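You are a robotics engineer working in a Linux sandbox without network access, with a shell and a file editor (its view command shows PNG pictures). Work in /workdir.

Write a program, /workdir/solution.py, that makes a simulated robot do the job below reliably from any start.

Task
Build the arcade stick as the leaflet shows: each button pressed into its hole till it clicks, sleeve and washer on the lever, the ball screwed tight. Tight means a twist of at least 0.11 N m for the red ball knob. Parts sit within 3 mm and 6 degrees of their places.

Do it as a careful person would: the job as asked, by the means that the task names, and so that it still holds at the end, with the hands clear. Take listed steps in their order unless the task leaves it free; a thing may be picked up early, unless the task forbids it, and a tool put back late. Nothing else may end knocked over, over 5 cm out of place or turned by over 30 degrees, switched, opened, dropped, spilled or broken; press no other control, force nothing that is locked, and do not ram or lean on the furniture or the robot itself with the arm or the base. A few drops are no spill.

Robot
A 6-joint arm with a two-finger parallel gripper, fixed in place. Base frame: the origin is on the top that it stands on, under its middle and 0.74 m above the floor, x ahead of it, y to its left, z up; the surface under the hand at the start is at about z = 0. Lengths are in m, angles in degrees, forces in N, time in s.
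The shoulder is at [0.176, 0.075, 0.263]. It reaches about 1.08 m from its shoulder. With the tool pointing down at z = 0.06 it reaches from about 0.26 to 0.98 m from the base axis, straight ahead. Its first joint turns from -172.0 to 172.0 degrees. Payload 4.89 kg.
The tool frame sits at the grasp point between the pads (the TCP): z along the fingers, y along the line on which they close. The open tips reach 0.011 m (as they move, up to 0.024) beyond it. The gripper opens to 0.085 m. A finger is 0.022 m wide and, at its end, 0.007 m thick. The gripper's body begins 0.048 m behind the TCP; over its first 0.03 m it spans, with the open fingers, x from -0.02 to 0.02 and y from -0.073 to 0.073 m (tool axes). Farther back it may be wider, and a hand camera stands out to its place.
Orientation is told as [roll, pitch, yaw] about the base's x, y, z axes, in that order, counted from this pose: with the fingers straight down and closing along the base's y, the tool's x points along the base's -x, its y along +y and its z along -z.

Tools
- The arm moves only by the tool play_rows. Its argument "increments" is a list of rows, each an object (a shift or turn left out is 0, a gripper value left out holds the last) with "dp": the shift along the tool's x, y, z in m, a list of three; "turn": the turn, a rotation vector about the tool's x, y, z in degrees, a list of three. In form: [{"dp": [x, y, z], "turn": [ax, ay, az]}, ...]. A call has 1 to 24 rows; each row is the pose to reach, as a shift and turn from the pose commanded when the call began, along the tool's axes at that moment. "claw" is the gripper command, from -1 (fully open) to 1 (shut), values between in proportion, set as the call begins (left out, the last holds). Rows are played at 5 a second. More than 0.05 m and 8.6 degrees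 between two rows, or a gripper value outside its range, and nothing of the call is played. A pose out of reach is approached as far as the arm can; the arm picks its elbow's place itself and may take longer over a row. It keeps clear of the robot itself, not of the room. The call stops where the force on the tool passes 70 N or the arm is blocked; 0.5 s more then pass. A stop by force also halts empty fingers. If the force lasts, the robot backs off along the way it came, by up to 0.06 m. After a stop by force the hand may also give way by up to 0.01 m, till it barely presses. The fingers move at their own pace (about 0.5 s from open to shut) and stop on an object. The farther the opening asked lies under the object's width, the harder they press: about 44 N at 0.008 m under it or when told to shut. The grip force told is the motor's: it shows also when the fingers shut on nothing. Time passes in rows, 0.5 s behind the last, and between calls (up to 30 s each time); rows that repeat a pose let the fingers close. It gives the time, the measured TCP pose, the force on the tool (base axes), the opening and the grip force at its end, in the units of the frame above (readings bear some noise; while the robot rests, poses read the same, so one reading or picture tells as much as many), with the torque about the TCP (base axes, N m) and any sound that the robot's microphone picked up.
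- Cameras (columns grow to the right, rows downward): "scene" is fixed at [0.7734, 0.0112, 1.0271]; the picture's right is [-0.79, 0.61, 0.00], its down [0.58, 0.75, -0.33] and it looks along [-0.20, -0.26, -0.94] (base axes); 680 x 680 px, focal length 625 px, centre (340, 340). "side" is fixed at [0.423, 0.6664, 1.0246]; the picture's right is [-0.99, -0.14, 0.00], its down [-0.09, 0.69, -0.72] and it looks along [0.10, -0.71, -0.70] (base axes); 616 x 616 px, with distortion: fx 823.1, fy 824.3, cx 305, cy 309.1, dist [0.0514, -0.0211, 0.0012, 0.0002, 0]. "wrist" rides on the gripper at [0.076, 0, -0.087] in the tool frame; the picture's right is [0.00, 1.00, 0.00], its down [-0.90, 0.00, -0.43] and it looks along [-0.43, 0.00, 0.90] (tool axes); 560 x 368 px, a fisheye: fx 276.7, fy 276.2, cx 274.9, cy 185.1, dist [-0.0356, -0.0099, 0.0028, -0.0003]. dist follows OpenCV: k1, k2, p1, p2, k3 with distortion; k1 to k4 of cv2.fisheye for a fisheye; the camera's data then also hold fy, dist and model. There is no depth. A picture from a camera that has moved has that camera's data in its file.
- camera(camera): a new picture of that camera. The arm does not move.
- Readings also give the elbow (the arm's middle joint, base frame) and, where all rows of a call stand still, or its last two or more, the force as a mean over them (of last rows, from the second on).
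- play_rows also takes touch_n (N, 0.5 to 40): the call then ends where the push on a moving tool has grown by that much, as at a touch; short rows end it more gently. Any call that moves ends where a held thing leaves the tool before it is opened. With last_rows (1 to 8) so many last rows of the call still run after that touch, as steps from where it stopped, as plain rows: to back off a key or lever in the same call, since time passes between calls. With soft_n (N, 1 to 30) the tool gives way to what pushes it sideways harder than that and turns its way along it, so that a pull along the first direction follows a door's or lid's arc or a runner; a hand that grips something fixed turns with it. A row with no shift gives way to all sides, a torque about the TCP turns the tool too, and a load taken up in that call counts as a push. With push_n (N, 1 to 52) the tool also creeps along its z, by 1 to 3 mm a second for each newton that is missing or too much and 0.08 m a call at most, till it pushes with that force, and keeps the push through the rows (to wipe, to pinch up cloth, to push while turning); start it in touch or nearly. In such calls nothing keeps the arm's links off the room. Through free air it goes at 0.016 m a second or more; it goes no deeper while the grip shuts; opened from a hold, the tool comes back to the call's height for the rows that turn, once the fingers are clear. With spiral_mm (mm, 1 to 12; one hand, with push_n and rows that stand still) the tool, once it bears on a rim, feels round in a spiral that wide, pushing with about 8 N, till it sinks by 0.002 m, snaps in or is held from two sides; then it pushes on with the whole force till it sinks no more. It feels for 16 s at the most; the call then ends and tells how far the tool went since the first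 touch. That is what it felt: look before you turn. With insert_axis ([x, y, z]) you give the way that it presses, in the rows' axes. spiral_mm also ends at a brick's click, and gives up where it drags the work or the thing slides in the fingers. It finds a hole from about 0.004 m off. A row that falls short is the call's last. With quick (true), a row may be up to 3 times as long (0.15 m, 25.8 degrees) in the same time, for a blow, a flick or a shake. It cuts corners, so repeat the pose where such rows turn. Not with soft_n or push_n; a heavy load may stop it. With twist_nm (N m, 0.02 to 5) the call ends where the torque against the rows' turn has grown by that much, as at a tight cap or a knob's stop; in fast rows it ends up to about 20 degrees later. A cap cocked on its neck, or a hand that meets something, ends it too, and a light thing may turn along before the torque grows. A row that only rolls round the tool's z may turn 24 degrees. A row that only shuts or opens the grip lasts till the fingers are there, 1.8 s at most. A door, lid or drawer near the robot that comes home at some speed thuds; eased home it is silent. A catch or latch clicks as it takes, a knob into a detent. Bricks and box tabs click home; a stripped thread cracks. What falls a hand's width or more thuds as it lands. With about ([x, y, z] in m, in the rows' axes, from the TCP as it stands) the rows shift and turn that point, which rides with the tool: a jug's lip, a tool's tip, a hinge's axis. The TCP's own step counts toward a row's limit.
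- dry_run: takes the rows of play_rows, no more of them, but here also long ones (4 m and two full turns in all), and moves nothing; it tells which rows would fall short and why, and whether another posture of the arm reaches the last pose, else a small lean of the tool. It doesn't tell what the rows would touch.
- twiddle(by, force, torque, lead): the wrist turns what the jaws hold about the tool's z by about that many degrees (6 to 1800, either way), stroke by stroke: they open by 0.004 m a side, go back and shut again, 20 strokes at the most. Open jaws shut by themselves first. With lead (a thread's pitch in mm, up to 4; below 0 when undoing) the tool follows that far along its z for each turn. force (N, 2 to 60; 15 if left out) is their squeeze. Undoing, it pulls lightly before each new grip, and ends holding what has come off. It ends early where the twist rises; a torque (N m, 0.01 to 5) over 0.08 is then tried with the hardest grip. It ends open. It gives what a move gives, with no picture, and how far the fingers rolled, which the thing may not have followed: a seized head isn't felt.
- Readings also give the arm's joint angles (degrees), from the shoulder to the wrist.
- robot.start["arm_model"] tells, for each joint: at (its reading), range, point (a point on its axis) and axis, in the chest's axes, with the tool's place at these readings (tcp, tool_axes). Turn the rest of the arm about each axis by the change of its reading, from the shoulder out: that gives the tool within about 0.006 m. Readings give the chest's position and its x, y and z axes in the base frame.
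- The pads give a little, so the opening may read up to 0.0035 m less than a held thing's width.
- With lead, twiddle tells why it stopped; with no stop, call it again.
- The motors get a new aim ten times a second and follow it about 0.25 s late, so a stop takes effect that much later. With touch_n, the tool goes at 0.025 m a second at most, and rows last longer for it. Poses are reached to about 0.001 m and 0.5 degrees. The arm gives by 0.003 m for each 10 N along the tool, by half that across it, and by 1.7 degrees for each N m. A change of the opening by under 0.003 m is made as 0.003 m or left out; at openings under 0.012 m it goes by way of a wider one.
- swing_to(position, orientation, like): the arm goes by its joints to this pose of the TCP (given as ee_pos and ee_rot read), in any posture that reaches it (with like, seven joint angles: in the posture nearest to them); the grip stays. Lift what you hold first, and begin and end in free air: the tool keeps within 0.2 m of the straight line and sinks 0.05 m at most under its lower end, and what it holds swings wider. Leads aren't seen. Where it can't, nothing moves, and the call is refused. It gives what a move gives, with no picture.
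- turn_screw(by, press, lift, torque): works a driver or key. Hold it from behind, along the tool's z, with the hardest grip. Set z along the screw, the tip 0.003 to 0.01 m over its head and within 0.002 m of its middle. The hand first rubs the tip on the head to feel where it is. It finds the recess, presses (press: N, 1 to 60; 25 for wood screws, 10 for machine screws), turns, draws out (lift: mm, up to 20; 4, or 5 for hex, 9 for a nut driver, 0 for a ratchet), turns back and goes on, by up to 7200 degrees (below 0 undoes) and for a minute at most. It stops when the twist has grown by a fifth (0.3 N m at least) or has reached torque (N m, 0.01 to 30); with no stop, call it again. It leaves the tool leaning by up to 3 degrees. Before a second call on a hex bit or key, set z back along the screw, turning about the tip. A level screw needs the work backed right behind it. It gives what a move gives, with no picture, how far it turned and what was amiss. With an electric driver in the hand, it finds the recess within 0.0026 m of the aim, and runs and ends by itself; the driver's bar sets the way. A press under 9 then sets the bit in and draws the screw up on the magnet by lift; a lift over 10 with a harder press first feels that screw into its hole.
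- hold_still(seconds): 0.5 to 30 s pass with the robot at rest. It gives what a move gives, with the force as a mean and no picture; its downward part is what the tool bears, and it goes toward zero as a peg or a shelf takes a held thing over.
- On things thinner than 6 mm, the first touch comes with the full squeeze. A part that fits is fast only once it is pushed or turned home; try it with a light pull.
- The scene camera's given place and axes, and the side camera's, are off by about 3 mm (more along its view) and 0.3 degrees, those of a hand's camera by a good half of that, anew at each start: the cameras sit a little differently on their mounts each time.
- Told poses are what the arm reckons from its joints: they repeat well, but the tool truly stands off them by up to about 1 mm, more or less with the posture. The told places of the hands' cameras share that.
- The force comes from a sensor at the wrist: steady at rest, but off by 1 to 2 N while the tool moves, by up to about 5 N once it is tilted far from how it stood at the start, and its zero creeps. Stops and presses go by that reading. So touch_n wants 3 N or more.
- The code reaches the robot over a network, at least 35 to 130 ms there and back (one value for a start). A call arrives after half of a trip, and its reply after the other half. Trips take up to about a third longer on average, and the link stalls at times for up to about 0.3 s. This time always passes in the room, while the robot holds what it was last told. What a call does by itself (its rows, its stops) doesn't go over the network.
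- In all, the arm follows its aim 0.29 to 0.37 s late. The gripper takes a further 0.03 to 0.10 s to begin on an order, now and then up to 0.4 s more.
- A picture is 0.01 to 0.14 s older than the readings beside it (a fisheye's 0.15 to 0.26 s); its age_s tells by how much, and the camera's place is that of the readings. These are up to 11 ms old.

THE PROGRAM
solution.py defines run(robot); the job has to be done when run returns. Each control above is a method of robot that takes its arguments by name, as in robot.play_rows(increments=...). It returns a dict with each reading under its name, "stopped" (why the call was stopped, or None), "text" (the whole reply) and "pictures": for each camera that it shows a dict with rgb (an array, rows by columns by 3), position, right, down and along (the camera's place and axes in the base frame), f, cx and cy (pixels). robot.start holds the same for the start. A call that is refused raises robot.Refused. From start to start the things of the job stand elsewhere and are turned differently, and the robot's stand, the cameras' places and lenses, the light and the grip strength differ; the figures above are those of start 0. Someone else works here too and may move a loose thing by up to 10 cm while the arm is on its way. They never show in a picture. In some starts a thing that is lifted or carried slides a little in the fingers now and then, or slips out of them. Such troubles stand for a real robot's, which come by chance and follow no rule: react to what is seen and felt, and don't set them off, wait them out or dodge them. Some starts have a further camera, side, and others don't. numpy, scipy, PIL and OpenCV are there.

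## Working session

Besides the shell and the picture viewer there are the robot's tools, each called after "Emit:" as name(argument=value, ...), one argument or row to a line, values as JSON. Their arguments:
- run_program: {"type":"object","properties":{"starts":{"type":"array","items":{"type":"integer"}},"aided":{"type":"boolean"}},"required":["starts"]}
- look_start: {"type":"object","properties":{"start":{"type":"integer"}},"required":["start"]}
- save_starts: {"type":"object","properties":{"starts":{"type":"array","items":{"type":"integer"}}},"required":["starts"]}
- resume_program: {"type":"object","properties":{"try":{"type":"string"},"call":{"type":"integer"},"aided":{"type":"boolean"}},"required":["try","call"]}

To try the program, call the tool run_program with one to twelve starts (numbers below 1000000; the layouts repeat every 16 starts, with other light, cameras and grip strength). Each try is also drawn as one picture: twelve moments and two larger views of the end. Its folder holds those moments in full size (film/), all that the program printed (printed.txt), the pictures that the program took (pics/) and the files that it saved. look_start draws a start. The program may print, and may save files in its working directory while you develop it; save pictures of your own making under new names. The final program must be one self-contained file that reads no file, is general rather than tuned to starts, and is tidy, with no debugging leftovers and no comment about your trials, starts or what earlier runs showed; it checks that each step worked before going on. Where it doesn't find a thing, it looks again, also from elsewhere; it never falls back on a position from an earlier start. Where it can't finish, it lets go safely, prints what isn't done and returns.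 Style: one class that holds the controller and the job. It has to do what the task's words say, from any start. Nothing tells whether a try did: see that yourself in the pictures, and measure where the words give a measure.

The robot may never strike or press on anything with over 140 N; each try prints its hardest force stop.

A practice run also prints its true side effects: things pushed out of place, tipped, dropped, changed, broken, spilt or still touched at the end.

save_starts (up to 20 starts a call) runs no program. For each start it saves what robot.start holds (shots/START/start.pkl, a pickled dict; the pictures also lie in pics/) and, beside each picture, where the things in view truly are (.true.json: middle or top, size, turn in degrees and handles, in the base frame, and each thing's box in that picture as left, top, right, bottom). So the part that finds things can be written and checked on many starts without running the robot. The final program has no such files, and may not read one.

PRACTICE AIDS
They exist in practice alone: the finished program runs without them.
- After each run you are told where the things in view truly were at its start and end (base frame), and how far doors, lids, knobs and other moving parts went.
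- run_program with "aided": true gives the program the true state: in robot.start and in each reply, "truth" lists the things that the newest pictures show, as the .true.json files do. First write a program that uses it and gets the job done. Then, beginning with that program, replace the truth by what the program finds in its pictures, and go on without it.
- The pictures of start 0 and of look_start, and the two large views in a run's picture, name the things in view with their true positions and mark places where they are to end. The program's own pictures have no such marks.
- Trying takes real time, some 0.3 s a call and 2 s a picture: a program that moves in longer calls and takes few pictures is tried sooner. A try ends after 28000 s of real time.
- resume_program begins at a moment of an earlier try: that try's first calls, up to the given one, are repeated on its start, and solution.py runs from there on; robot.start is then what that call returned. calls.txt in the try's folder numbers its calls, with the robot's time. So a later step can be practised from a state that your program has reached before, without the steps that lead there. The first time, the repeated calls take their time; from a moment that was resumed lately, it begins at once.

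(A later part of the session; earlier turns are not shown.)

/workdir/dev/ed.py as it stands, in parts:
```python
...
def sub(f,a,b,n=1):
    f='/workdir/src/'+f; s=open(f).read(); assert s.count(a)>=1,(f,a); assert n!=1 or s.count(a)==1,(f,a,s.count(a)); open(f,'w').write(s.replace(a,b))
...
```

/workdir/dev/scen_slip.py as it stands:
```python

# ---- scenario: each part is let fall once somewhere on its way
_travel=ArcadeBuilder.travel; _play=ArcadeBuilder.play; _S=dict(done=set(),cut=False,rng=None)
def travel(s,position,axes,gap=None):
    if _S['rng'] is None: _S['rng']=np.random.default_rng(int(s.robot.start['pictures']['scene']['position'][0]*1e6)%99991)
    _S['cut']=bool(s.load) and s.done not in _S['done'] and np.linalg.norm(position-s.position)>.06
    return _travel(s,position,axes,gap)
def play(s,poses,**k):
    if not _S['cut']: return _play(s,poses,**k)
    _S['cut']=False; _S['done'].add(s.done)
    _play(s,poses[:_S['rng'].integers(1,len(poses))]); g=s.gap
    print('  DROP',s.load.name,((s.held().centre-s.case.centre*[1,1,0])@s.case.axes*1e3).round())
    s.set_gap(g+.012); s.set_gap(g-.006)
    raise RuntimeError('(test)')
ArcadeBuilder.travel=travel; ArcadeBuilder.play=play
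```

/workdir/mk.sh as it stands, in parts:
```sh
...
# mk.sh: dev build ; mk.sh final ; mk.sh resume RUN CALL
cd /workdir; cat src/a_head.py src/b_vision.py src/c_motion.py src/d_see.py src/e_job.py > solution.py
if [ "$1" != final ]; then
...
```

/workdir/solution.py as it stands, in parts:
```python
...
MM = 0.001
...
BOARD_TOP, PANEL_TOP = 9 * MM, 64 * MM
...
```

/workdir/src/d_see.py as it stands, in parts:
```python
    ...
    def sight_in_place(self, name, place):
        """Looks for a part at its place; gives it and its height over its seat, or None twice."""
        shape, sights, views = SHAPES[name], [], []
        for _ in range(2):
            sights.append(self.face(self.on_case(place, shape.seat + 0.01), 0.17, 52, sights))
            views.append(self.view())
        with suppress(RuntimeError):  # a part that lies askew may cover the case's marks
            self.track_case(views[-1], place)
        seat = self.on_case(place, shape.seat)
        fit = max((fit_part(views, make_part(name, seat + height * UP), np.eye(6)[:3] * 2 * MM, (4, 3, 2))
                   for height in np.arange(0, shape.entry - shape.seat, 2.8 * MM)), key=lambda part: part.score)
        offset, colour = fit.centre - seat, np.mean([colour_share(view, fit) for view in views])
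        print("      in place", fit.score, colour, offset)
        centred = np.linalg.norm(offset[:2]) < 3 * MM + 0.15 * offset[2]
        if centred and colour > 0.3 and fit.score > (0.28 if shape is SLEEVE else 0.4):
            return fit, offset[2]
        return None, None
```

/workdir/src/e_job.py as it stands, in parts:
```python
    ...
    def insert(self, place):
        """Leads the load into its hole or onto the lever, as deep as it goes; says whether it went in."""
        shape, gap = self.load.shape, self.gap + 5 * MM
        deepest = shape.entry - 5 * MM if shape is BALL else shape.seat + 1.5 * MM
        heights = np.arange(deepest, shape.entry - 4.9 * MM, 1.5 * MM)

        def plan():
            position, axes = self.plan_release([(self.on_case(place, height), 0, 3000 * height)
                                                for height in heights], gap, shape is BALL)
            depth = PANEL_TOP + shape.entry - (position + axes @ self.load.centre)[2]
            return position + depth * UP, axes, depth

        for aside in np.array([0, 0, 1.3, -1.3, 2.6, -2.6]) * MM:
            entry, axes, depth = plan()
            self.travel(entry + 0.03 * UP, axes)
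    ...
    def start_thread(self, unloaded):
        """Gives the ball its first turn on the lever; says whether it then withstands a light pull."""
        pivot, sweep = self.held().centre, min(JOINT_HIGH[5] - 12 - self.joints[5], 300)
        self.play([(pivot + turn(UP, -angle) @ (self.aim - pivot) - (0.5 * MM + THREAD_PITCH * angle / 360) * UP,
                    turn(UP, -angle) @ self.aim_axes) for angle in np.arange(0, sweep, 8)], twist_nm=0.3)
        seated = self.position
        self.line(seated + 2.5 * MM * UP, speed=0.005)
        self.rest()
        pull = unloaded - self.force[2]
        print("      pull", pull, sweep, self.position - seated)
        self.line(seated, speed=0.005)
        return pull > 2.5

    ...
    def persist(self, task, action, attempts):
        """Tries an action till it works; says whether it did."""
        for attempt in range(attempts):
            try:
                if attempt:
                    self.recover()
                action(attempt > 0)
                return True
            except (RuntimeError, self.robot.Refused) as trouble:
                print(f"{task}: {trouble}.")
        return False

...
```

```bash
cd /workdir && cat dev/ed.py dev/hooks.py dev/tr.sh && cat src/b_vision.py
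```

```text
import re
def sub(f,a,b,n=1):
    f='/workdir/src/'+f; s=open(f).read(); assert s.count(a)>=1,(f,a); assert n!=1 or s.count(a)==1,(f,a,s.count(a)); open(f,'w').write(s.replace(a,b))
def func(f,name,new):
    f='/workdir/src/'+f; s=open(f).read()
    m=re.search(r'^( *)def '+name+r'\(.*\n(?:\1 .*\n?|\n(?=\1 ))*',s,re.M); assert m,name
    open(f,'w').write(s[:m.start()]+new.lstrip('\n').rstrip()+'\n'+s[m.end():])

# ---- development logging
import traceback,sys
np.set_printoptions(suppress=True,linewidth=200,precision=4)
def _brief(x):
    if isinstance(x,Record) and hasattr(x,'shape'): return f"<{x.name} {(x.centre*1e3).round(1)} t{angle_between(x.axis,UP):.0f} s{x.score:.2f}>"
    if isinstance(x,Record): return '.'
    if isinstance(x,(float,np.floating)): return f'{x:.4f}'
    if isinstance(x,(list,tuple)): return '['+','.join(_brief(y) for y in x[:14])+']'
    return str(x)[:60]
def _wrap(name,extra=None):
    f=getattr(ArcadeBuilder,name)
    def g(s,*a,**k):
        n=s.robot.n
        s.robot.note(enter=name,n=n,args=[_light(x) for x in a],state=_state(s))
        try: r=f(s,*a,**k)
        except Exception as e:
            print(f'  #{n}-{s.robot.n} {name}({",".join(map(_brief,a))}) !! {e}'); raise
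        print(f'  #{n}-{s.robot.n} {name}({",".join(map(_brief,a[:1]))}) -> {_brief(r)} {extra(s) if extra else ""}')
        return r
    setattr(ArcadeBuilder,name,g)
def _light(x):
    if isinstance(x,Record): return None if hasattr(x,'rgb') else Record(**{k:v for k,v in vars(x).items() if k not in('views','shape')})
    if isinstance(x,list): return [_light(y) for y in x]
    return None if callable(x) else x
def _state(s): return {k:_light(v) for k,v in vars(s).items() if k!='robot'}
def _load(s): return f'load {(s.load.centre*1e3).round(1)} {np.degrees(np.arctan2(s.load.axis[0],-s.load.axis[2])):.0f} gap {s.gap}' if s.load else ''
for _n,_e in dict(find_work=lambda s:(s.lens_error*1e3).round(1),survey=lambda s:_brief(s.loose),inspect=None,find_flat=None,pick=_load,track_load=_load,track_case=None,set_down=None,
    insert=lambda s:(_brief(s.held()) if s.load else '',s.force),press_button=None,screw_ball=None,sight_in_place=None,twist=None,recover=None,mount=lambda s:f'==== t={s.robot.t:.0f}').items():
    if hasattr(ArcadeBuilder,_n): _wrap(_n,_e)
def run(robot):
    p=Proxy(robot); s=ArcadeBuilder(p); t0=time.time(); OUT=sys.stdout; sys.stdout=open('trace.txt','w',buffering=1)
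    if RESUME:
        def heavy(x):
            if isinstance(x,list): return [heavy(y) for y in x]
            if isinstance(x,Record) and hasattr(x,'name'): x.shape=SHAPES[x.name]
            return x
        st=pickle.loads(bytes.fromhex(RESUME))
        for k in st:
            if k not in('position','axes','joints','gap','aim','aim_axes'): setattr(s,k,heavy(st[k]))
        ArcadeBuilder.find_work=lambda s:None
    try: s.build()
    except Exception: traceback.print_exc(file=__import__('sys').stdout)
    sys.stdout=OUT; print(*[l.strip() for l in open('trace.txt') if l[0]!=' ' and '(test)' not in l][-6:],sep='\n'); print(f'done {s.done} calls {p.n} robot {p.t:.0f}s real {time.time()-t0:.0f}s cpu {time.process_time():.0f}s')
#!/bin/bash
grep -v "track_load\|track_case\|twist\|recover() ->\|^Step\|mount(.*!!" /workdir/runs/$1/trace.txt | sed 's/  */ /g; s/survey(\[\[[^>]*\]\])/survey(..)/' | cut -c1-${2:-150}
# ---------------------------------------------------------------- pictures

def make_view(picture, error=(0,) * 6):
    """A picture with its camera, corrected by a shift and a turn (radians) in the camera's axes."""
    left, _, right = np.linalg.svd(np.column_stack([picture[key] for key in ("right", "down", "along")]))
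    rgb = cv2.GaussianBlur(np.asarray(picture["rgb"], np.float32), (0, 0), 0.7)
    view = Record(rgb=rgb, tone=np.log(rgb + 15), origin=np.array(picture["position"], float),
                  axes=left @ right, focal=np.array([picture["f"], picture.get("fy", picture["f"])]),
                  middle=np.array([picture["cx"], picture["cy"]]) - 0.5,
                  fisheye=np.array(picture["dist"]) if picture.get("model") == "fisheye" else None,
                  boxes=[], clear=np.pad(np.ones(np.subtract(rgb.shape[:2], 6), np.float32), 3))
    if view.fisheye is not None:
        rows, columns = np.indices(view.clear.shape)
        view.clear[np.hypot(columns - view.middle[0], rows - view.middle[1]) > 0.95 * view.focal[0]] = 0
    return corrected(view, np.asarray(error, float))


def corrected(view, error):
    return Record(**{**vars(view), "origin": view.origin + view.axes @ error[:3], "clear": view.clear.copy(),
                     "axes": view.axes @ Rotation.from_rotvec(error[3:]).as_matrix()})


def project(view, points):
    local = (points - view.origin) @ view.axes
    if view.fisheye is None:
        return local[..., :2] / np.maximum(local[..., 2:], 0.02) * view.focal + view.middle
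    off_axis = np.linalg.norm(local[..., :2], axis=-1, keepdims=True) + 1e-12
    angle = np.arctan2(off_axis, local[..., 2:])
    bent = angle * np.polyval(np.r_[view.fisheye[::-1], 1], np.minimum(angle, 1.6) ** 2)
    return local[..., :2] / off_axis * bent * view.focal + view.middle


def sample(image, pixels):
    """The image's values at an array of pixels; zero outside it."""
    flat = np.asarray(pixels, np.float32).reshape(-1, 2)
    padded = np.pad(flat, ((0, -len(flat) % 1000 + 1000), (0, 0))).reshape(-1, 1000, 2)
    values = cv2.remap(image, padded, None, cv2.INTER_LINEAR).reshape(-1, *image.shape[2:])
    return values[:len(flat)].reshape(*pixels.shape[:-1], *image.shape[2:])


def hidden(view, bodies):
    """A copy of a view in which convex bodies, each given by its corners, count as not seen."""
    view = corrected(view, np.zeros(6))
    for points in bodies:
        if len(points) <= 16:
            points = np.vstack([np.linspace(a, b, 9) for a, b in itertools.combinations(points, 2)])
        points = points[unit(points - view.origin) @ view.axes[:, 2] > 0.2]
        if len(points):
            hull = cv2.convexHull(np.round(project(view, points)).astype(np.int32))
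            cv2.fillConvexPoly(view.clear, hull, 0)
            cv2.polylines(view.clear, [hull], True, 0, 3)
    return view


def in_sight(view, points):
    """Whether none of the boxes that stand about lies between the camera and points."""
    free = np.ones(points.shape[:-1], bool)
    for box in view.boxes:
        start, ways = (view.origin - box.centre) @ box.axes, (points - view.origin) @ box.axes + 1e-9
        middle, half = -start / ways, box.half / np.abs(ways)
        free &= np.maximum((middle - half).max(axis=-1), 0) > np.minimum((middle + half).min(axis=-1), 1)
    return free


def piece_points(part, count=32):
    """The corners of each convex piece of a part."""
    frame = frame_along(part.axis)
    return [part.centre + np.vstack([circle(radius, count) + height * UP for height, radius in piece]) @ frame.T
            for piece in part.shape.pieces]


def hand_bodies(gap):
    """Convex bodies, in tool axes, that cover what the hand camera sees of the gripper."""
    tip, pad = tip_reach(gap), gap / 2
    finger = [corners([-0.011, pad, tip - 0.04], [0.011, pad + 0.0075, tip]),
              corners([-0.008, pad, tip - 0.04], [0.008, pad + 0.014, tip - 0.013]),
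              corners([-0.02, pad - 0.001, -0.08], [0.02, pad + 0.04, tip - 0.038])]
    palm = corners([-0.02, -0.07, -0.08], [0.02, 0.07, tip - 0.058])
    return finger + [body * [1, -1, 1] for body in finger] + [palm]


def over_surroundings(channel):
    """How far a channel lies over its median in a wide window."""
    low, scale = channel.min(), 255 / (np.ptp(channel) + 1e-6)
    return channel - low - cv2.medianBlur(((channel - low) * scale + 0.5).astype(np.uint8), 121) / scale


def colour_map(view, name, on_panel=False):
    """How well each pixel fits the colour of a part, from 0 to 1."""
    hue, saturation, value = cv2.split(cv2.cvtColor(np.minimum(view.rgb / 255, 1), cv2.COLOR_RGB2HSV))
    if name in HUES:
        middle, width, least = HUES[name]
        off = np.abs((hue - middle + 180) % 360 - 180)
        return (np.clip((width - off) / 5 + 0.5, 0, 1) * np.clip((saturation - least) / 0.12 + 0.5, 0, 1)
                * np.clip(value / 0.06 - 1, 0, 1))
    blue = view.tone[..., 2] - view.tone[..., 0]
    if name == "washer":
        cue = -over_surroundings(view.tone[..., 1]) / 0.2
    elif on_panel:
        cue = -over_surroundings(np.clip(blue, 0, 0.5)) / 0.055
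    else:
        cue = over_surroundings(paleness(view)) / 0.2
    return np.float32(np.clip(blue / 0.06 + 1, 0, 1) * (saturation < 0.42) * np.clip(cue - 0.5, 0, 1))


def paleness(view):
    return view.tone.min(axis=2)


def greenness(view):
    return 2 * (view.tone[..., 1] - view.tone[..., 0])


def blob_scores(colours, shape):
    """How much a colour map of the table looks like a lone part of a shape at each cell."""
    smooth = ndimage.gaussian_filter(colours, 1.2)

    def ring(radius):
        return np.sort([np.roll(smooth, shift, axis=(0, 1))
                        for shift in np.round(circle(radius / CELL, 16)[:, :2]).astype(int)], axis=0)

    if shape is WASHER:
        return ring(13 * MM)[:8].mean(axis=0) - 0.5 * (smooth + ring(24 * MM)[8])
    inside = (ndimage.gaussian_filter(colours, 1.7) + ndimage.gaussian_filter(colours, 3.5)) / 2
    return inside - ring(np.hypot(shape.radius, shape.half) + 8 * MM)[-3:].mean(axis=0)


def find_edges(view, pixels, normals, reach, kind="step"):
    """Looks along normals for a colour step, a rise in brightness or a dark line.

    Gives the offsets in pixels, and weights from 0 (nothing there) to 1; NaN where it is hidden.
    """
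    steps = np.arange(-reach - 2, reach + 2.01, 0.5)
    across = normals[:, None, ::-1] * [1, -1]
    line = pixels[:, None] + steps[:, None] * normals[:, None]
    strips = [sample(view.rgb, line + shift * across) for shift in (-1, 0, 1)]
    profile = sum(strips) / 3
    grey = profile.mean(axis=2)
    if kind == "line":
        response = np.minimum(grey[:, :-8], grey[:, 8:]) + (grey[:, :-8] + grey[:, 8:]) / 2 - 2 * grey[:, 4:-4]
    elif kind == "rise":
        response = grey[:, 6:-2] - grey[:, 2:-6]
    else:
        response = (np.linalg.norm((profile[:, 6:-2] - profile[:, 2:-6]) @ COLOUR_AXES, axis=2)
                    - np.linalg.norm((strips[2] - strips[0])[:, 4:-4] @ COLOUR_AXES, axis=2))
    steps, inner = steps[5:-5], response[:, 1:-1]
    peaks = np.where((inner >= response[:, :-2]) & (inner > response[:, 2:]), np.maximum(inner, 0), 0)
    rows, best = np.arange(len(pixels)), np.argmax(peaks * np.exp(-(steps / reach) ** 2), axis=1)
    before, peak, after = (response[rows, best + shift] for shift in range(3))
    offsets = steps[best] + np.clip(0.25 * (after - before) / (2 * peak - before - after + 1e-6), -0.25, 0.25)
    contrast = peaks[rows, best] / (grey[rows, best + 5] + 25)
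    weights = np.clip((contrast - 0.03) / 0.08 if kind == "step" else (contrast - 0.1) / 0.15, 0, 1)
    return offsets, np.where(sample(view.clear, pixels) > 0.99, weights, np.nan)


def outline(view, part):
    """Points on a part's visible edges, their normals in the picture, and which lie on its rim."""
    pieces = piece_points(part)
    pixels = [project(view, piece).astype(np.float32) for piece in pieces]
    hulls = [cv2.convexHull(flat, returnPoints=False)[:, 0] for flat in pixels]
    loops = [(piece[hull], True) for piece, hull in zip(pieces, hulls)]
    facing = part.axis @ unit(view.origin - part.centre)
    if part.name in BORES and abs(facing) > 0.45:
        end = part.centre + np.sign(facing) * part.shape.half * part.axis
        radii = [BORES[part.name]] + [part.shape.radius] * (part.shape is SLEEVE)
        loops += [(end + circle(radius, 32) @ frame_along(part.axis).T, False) for radius in radii]
    found = []
    for index, (loop, outer) in enumerate(loops):
        loop = np.vstack([loop, loop[:1]])
        flat = project(view, loop)
        lengths = np.r_[0, np.cumsum(np.linalg.norm(np.diff(flat, axis=0), axis=1))]
        marks = np.arange(0, lengths[-1], 2.0)
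        points = np.stack([np.interp(marks, lengths, column) for column in loop.T], axis=1)
        normals = unit(np.diff(flat, axis=0))[np.searchsorted(lengths, marks, "right") - 1, ::-1] * [1, -1]
        keep, seen = np.ones(len(points), bool), project(view, points)
        for other in set(range(len(pieces))) - {index} if outer else ():
            polygon = pixels[other][hulls[other]]
            sides = unit(np.roll(polygon, -1, axis=0) - polygon)[:, ::-1] * [1, -1]
            keep &= (seen @ sides.T - np.sum(polygon * sides, axis=1)).max(axis=1) > 0.3
        found.append((points[keep], normals[keep], np.full(keep.sum(), outer)))
    return [np.concatenate(column) for column in zip(*found)]


def displaced(part, motion, score=0.0):
    """A part shifted, and turned about its middle by a rotation vector in radians."""
    axis = Rotation.from_rotvec(motion[3:]).apply(part.axis)
    return make_part(part.name, part.centre + motion[:3], axis, score)


def fit_part(views, part, freedoms, reaches=(3, 2.5, 2)):
    """Fits a part's outline to the edges in views; its score is the share of the outline that fits.

    Each row of `freedoms` is a motion that the part may make, as large as it is likely to be.
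    """
    freedoms, amounts, fitted = np.asarray(freedoms, float), np.zeros(len(freedoms)), part
    for reach in reaches:
        found = []
        for view in views:
            points, normals, _ = outline(view, fitted)
            pixels = project(view, points)
            moves = freedoms[:, None, :3] + np.cross(freedoms[:, None, 3:], points - fitted.centre)
            slopes = np.sum((project(view, points + 0.01 * moves) - pixels) * normals, axis=2).T / 0.01
            offsets, weights = find_edges(view, pixels, normals, reach)
            found.append((slopes, offsets, np.where(in_sight(view, points + MM * UP), weights, np.nan)))
        slopes, offsets, weights = (np.concatenate(column) for column in zip(*found))
        seen = np.isfinite(weights)
        if seen.sum() < 12:
            return displaced(part, np.zeros(6))
        slopes, offsets, weights, step = slopes[seen], offsets[seen], weights[seen], 0 * amounts
        for scale in (2.0, 1.0, 0.6, 0.6):
            trust = weights / (1 + ((offsets - slopes @ step) / scale) ** 2)
            step = np.linalg.solve(slopes.T * trust @ slopes + np.eye(len(step)),
                                   slopes.T @ (trust * offsets) - amounts)
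        amounts = amounts + step
        fitting = weights @ np.exp(-(offsets - slopes @ step) ** 2)
        fitted = displaced(part, amounts @ freedoms, fitting / max(seen.sum(), 0.7 * len(seen)))
    return fitted


def slide_match(view, part, colours):
    """Slides a part over its surface to where its outline fits best."""
    points, normals, outer = outline(view, part)
    pixels, normals, outer = project(view, points)[::2], normals[::2], outer[::2]
    slope = (project(view, part.centre + MM * np.array([X, Y])) - project(view, part.centre)) / MM
    steps = np.linspace(-12.5, 12.5, 21) * MM
    shifts = np.stack(np.meshgrid(steps, steps), axis=-1).reshape(-1, 2)
    moved = pixels + (shifts @ slope)[:, None]
    across, along = (np.sum((sample(view.tone, moved + way) - sample(view.tone, moved - way)) ** 2, axis=-1)
                     for way in (normals, normals[:, ::-1] * [1, -1]))
    scores = (across - along) / (across + along + 0.05)
    scores += outer * (sample(colours, moved - 2 * normals) - sample(colours, moved + 2 * normals))
    scores = np.mean(scores * sample(view.clear, moved), axis=1)
    return displaced(part, np.r_[shifts[np.argmax(scores)], 0, 0, 0, 0], scores.max())


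def colour_share(view, part):
    """How much of a part on the panel has its colour, just within its outline."""
    points, normals, outer = outline(view, part)
    pixels = (project(view, points) - 3 * normals)[outer & in_sight(view, points + MM * UP)]
    return sample(colour_map(view, part.name, True), pixels).sum() / max(len(pixels), 1)


def dent_gains(view, ball, axes):
    """How much better than a full sphere a ball's flat explains its outline, for each of some axes."""
    sight = view.origin - ball.centre
    lean = BALL.radius / np.linalg.norm(sight)
    ways = (circle(np.sqrt(1 - lean ** 2), 120) + lean * UP) @ frame_along(sight).T
    pixels = project(view, ball.centre + (BALL.radius - MM) * ways)
    outward = project(view, ball.centre + BALL.radius * ways) - pixels
    scale = np.linalg.norm(outward, axis=1)
    offsets, trust = find_edges(view, pixels, unit(outward), np.round(3 * scale.mean()))
    dents, trust, basis = 1 - offsets / scale, np.nan_to_num(trust), circle(1, 120) + UP
    for _ in range(5):
        even = trust / (1 + (dents / 0.3) ** 2)
        dents = dents - basis @ np.linalg.solve(basis.T * even @ basis + np.eye(3), basis.T @ (even * dents))
    within = np.arccos(rest_height(BALL, UP) / BALL.radius) - np.radians(angle_between(-axes[:, None], ways))
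    support = np.cos(np.maximum(within, 0))
    radii = np.min([np.roll(support, shift, axis=1) / np.cos(shift * np.pi / 60) for shift in range(-9, 10)], axis=0)
    return (np.minimum(dents ** 2, 1) - np.minimum((dents - (1 - radii) * BALL.radius / MM) ** 2, 1)) @ trust


def bore_gains(view, ball, axes):
    """How clearly a ball's dark bore shows where each of some axes puts it; below zero if it fails to."""
    mouths = ball.centre - rest_height(BALL, UP) * axes
    across = unit(np.cross(axes, UP))
    rings = mouths[:, None] + circle(6 * MM, 8) @ np.stack([across, np.cross(axes, across), axes], axis=1)
    red, pixels = view.tone[..., 0].copy(), project(view, mouths)
    darkness = np.clip(sample(red, project(view, rings)).min(axis=1) - sample(red, pixels) - 0.15, 0, 1.5)
    facing = np.sum(axes * unit(mouths - view.origin), axis=1)
    return sample(view.clear, pixels) * (40 * darkness * np.clip(facing / 0.3 - 1, 0, 1)
                                         - 10 * np.clip(facing / 0.2 - 3, 0, 1))


def ball_axis(views, ball):
    """The likeliest axis of a ball that does not stand on its flat, and how clearly the views show it."""
    axes = np.vstack([turn(UP, np.arange(0, 360, 6)) @ turn(X, tilt) @ UP for tilt in range(36, 180, 6)])
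    gains = sum(dent_gains(view, ball, axes) + bore_gains(view, ball, axes) for view in views)
    return axes[np.argmax(gains)], gains.max()


def border(polygon, spacing):
    """Points along a flat, anticlockwise polygon and the outward normals there."""
    points, normals = [], []
    polygon = np.pad(np.array(polygon, float), ((0, 0), (0, 1)))
    for a, b in zip(polygon, np.roll(polygon, -1, axis=0)):
        count = max(1, int(np.linalg.norm(b - a) / spacing))
        points += [a + (index + 0.5) / count * (b - a) for index in range(count)]
        normals += [np.cross(unit(b - a), UP)] * count
    return np.array(points), np.array(normals)


def rectangle(half, inset=0.0):
    return (half[:2] - inset) * np.array([[1, 1], [-1, 1], [-1, -1], [1, -1]])


def case_polygons(holes):
    squares = [HOLES[hole, :2] + rectangle(np.full(2, HOLE_RADII[hole])) for hole in holes]
    return [rectangle(CASE_HALF, 2 * MM)] + [polygon[::-1] for polygon in squares + [LABEL]]


def search_flat(views, solid, polygons, channel, span, swing):
    """Shifts and turns a flat thing to where polygons on its face stand out most; gives it and how well.

    The channel is high within an anticlockwise polygon and low within a clockwise one.
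    """
    images = [channel(view) for view in views]
    points, normals = map(np.vstack, zip(*(border(polygon, 0.03) for polygon in polygons)))
    widths = np.resize([2, 14, 4, 9], len(points))[:, None] * MM
    marks = np.stack([points - widths * normals, points + widths * normals]) + solid.half[2] * UP

    def contrasts(poses):
        points = (solid.centre + (poses * [1, 1, 0])[:, None, None]
                  + marks @ (turn(UP, poses[:, 2]) @ solid.axes).transpose(0, 2, 1)[:, None])
        total = seen = 0
        for view, image in zip(views, images):
            pixels = project(view, points)
            values, clear = sample(image, pixels), sample(view.clear, pixels).min(axis=1)
            total = total + np.mean(clear * np.tanh((values[:, 0] - values[:, 1]) / 0.4), axis=1)
            seen = seen + clear.mean(axis=1)
        return total / np.maximum(seen, 0.6)

    step = np.array([0.02, 0.02, 8.0])
    ranges = [np.arange(-(limit // size), limit // size + 1) * size
              for limit, size in zip((span, span, swing), step)]
    poses = np.array(list(itertools.product(*ranges)))
    around = np.array(list(itertools.product((-1, 0, 1), repeat=3)))
    for kept in (150, 40, 10, 4, 2, 1):
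        scores = np.concatenate([contrasts(poses[first:first + 2000]) for first in range(0, len(poses), 2000)])
        best, step = poses[np.argsort(-scores)[:kept]], step / 2
        poses = np.unique((best[:, None] + around * step).reshape(-1, 3).round(6), axis=0)
    return (make_solid(solid.centre + best[0] * [1, 1, 0], turn(UP, best[0, 2]) @ solid.axes, *solid.half),
            scores.max())


def fit_case(views, case, holes, focus=None):
    """Fits the case to its empty holes and its print, above all near a place in focus.

    Gives the case, the share of its marks that fit and, with no focus, the hand camera's error.
    """
    ring = circle(1, 32)
    edge, edge_normals = border(rectangle(CASE_HALF, 2 * MM), 0.02)
    label, label_normals = border(LABEL, 0.008)
    groups = [(LEVER + circle(RING_RADIUS, 64), circle(1, 64), "line", 1.0),
              (label, label_normals, "rise", 0.5), (edge, -edge_normals, "rise", 0.2)]
    if len(holes):
        groups.append((np.vstack([HOLES[hole] + HOLE_RADII[hole] * ring for hole in holes]),
                       np.tile(ring, (len(holes), 1)), "rise", 1.0))
    scales = np.r_[0.01, 0.01, 3, 0.5, np.array([2 * MM] * 3 + [0.004] * 3) * (focus is None)]

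    def state(amounts):
        x, y, yaw, bleed, *error = amounts * scales
        return make_solid(case.centre + [x, y, 0], turn(UP, yaw) @ case.axes, *CASE_HALF), bleed, np.array(error)

    def pixels(view, moved, points):
        return project(view, moved.centre + (points + CASE_HALF[2] * UP) @ moved.axes.T)

    def misfit(amounts, matches):
        moved, bleed, error = state(amounts)
        cameras = [corrected(view, error) for view in views]
        return np.concatenate([amounts / 2] + [
            weights * (np.sum((pixels(cameras[index], moved, points) - found) * normals, axis=1)
                       + bleed * (kind == "rise"))
            for index, points, found, normals, weights, kind in matches])

    amounts = np.zeros(10)
    for reach in (9, 4, 2.5):
        (moved, _, error), matches, expected = state(amounts), [], 0
        for (index, view), (points, ways, kind, worth) in itertools.product(enumerate(views), groups):
            view = corrected(view, error)
            flat = pixels(view, moved, points)
            normals = unit(pixels(view, moved, points + MM * np.cross(ways, UP)) - flat)[:, ::-1] * [1, -1]
            offsets, weights = find_edges(view, flat, normals, reach, kind)
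            if focus is not None:
                worth = worth / np.hypot(1, np.linalg.norm(points - focus, axis=1) / 0.05)
            expected += np.sum(worth * np.isfinite(weights))
            matches.append((index, points, flat + offsets[:, None] * normals, normals,
                            worth * np.nan_to_num(weights), kind))
        amounts = least_squares(misfit, amounts, args=(matches,), loss="soft_l1", f_scale=0.4, max_nfev=20).x
    moved, _, error = state(amounts)
    weights = np.concatenate([match[4] for match in matches])
    fitting = weights @ (np.abs(misfit(amounts, matches)[len(amounts):]) < 1.2 * weights)
    return moved, fitting / max(expected, 8), error
```

```bash
cd /workdir/dev && python3 - <<'E'
from ed import *
sub('e_job.py','''        heights = np.arange(deepest, shape.entry - 4.9 * MM, 1.5 * MM)
''','''        heights = np.arange(deepest, shape.entry - 4.9 * MM, 1.5 * MM)
        self.loose = [part for part in self.loose if part.centre[2] < PANEL_TOP]
''')
sub('e_job.py','''        print("      pull", pull, sweep, self.position - seated)
''','')
sub('d_see.py','''        print("      in place", fit.score, colour, offset)
''','')
sub('e_job.py','except (RuntimeError, self.robot.Refused) as trouble:','except (RuntimeError, ValueError, self.robot.Refused) as trouble:')
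E
cd /workdir; sed -i 's/press_button=None,screw_ball=None/press_button=None,start_thread=None,screw_ball=None/' dev/hooks.py
./mk.sh; cat dev/scen_slip.py >> solution.py; python3 -c "import solution"; awk 'length>120' src/*.py
```

```text
1550 solution.py
```

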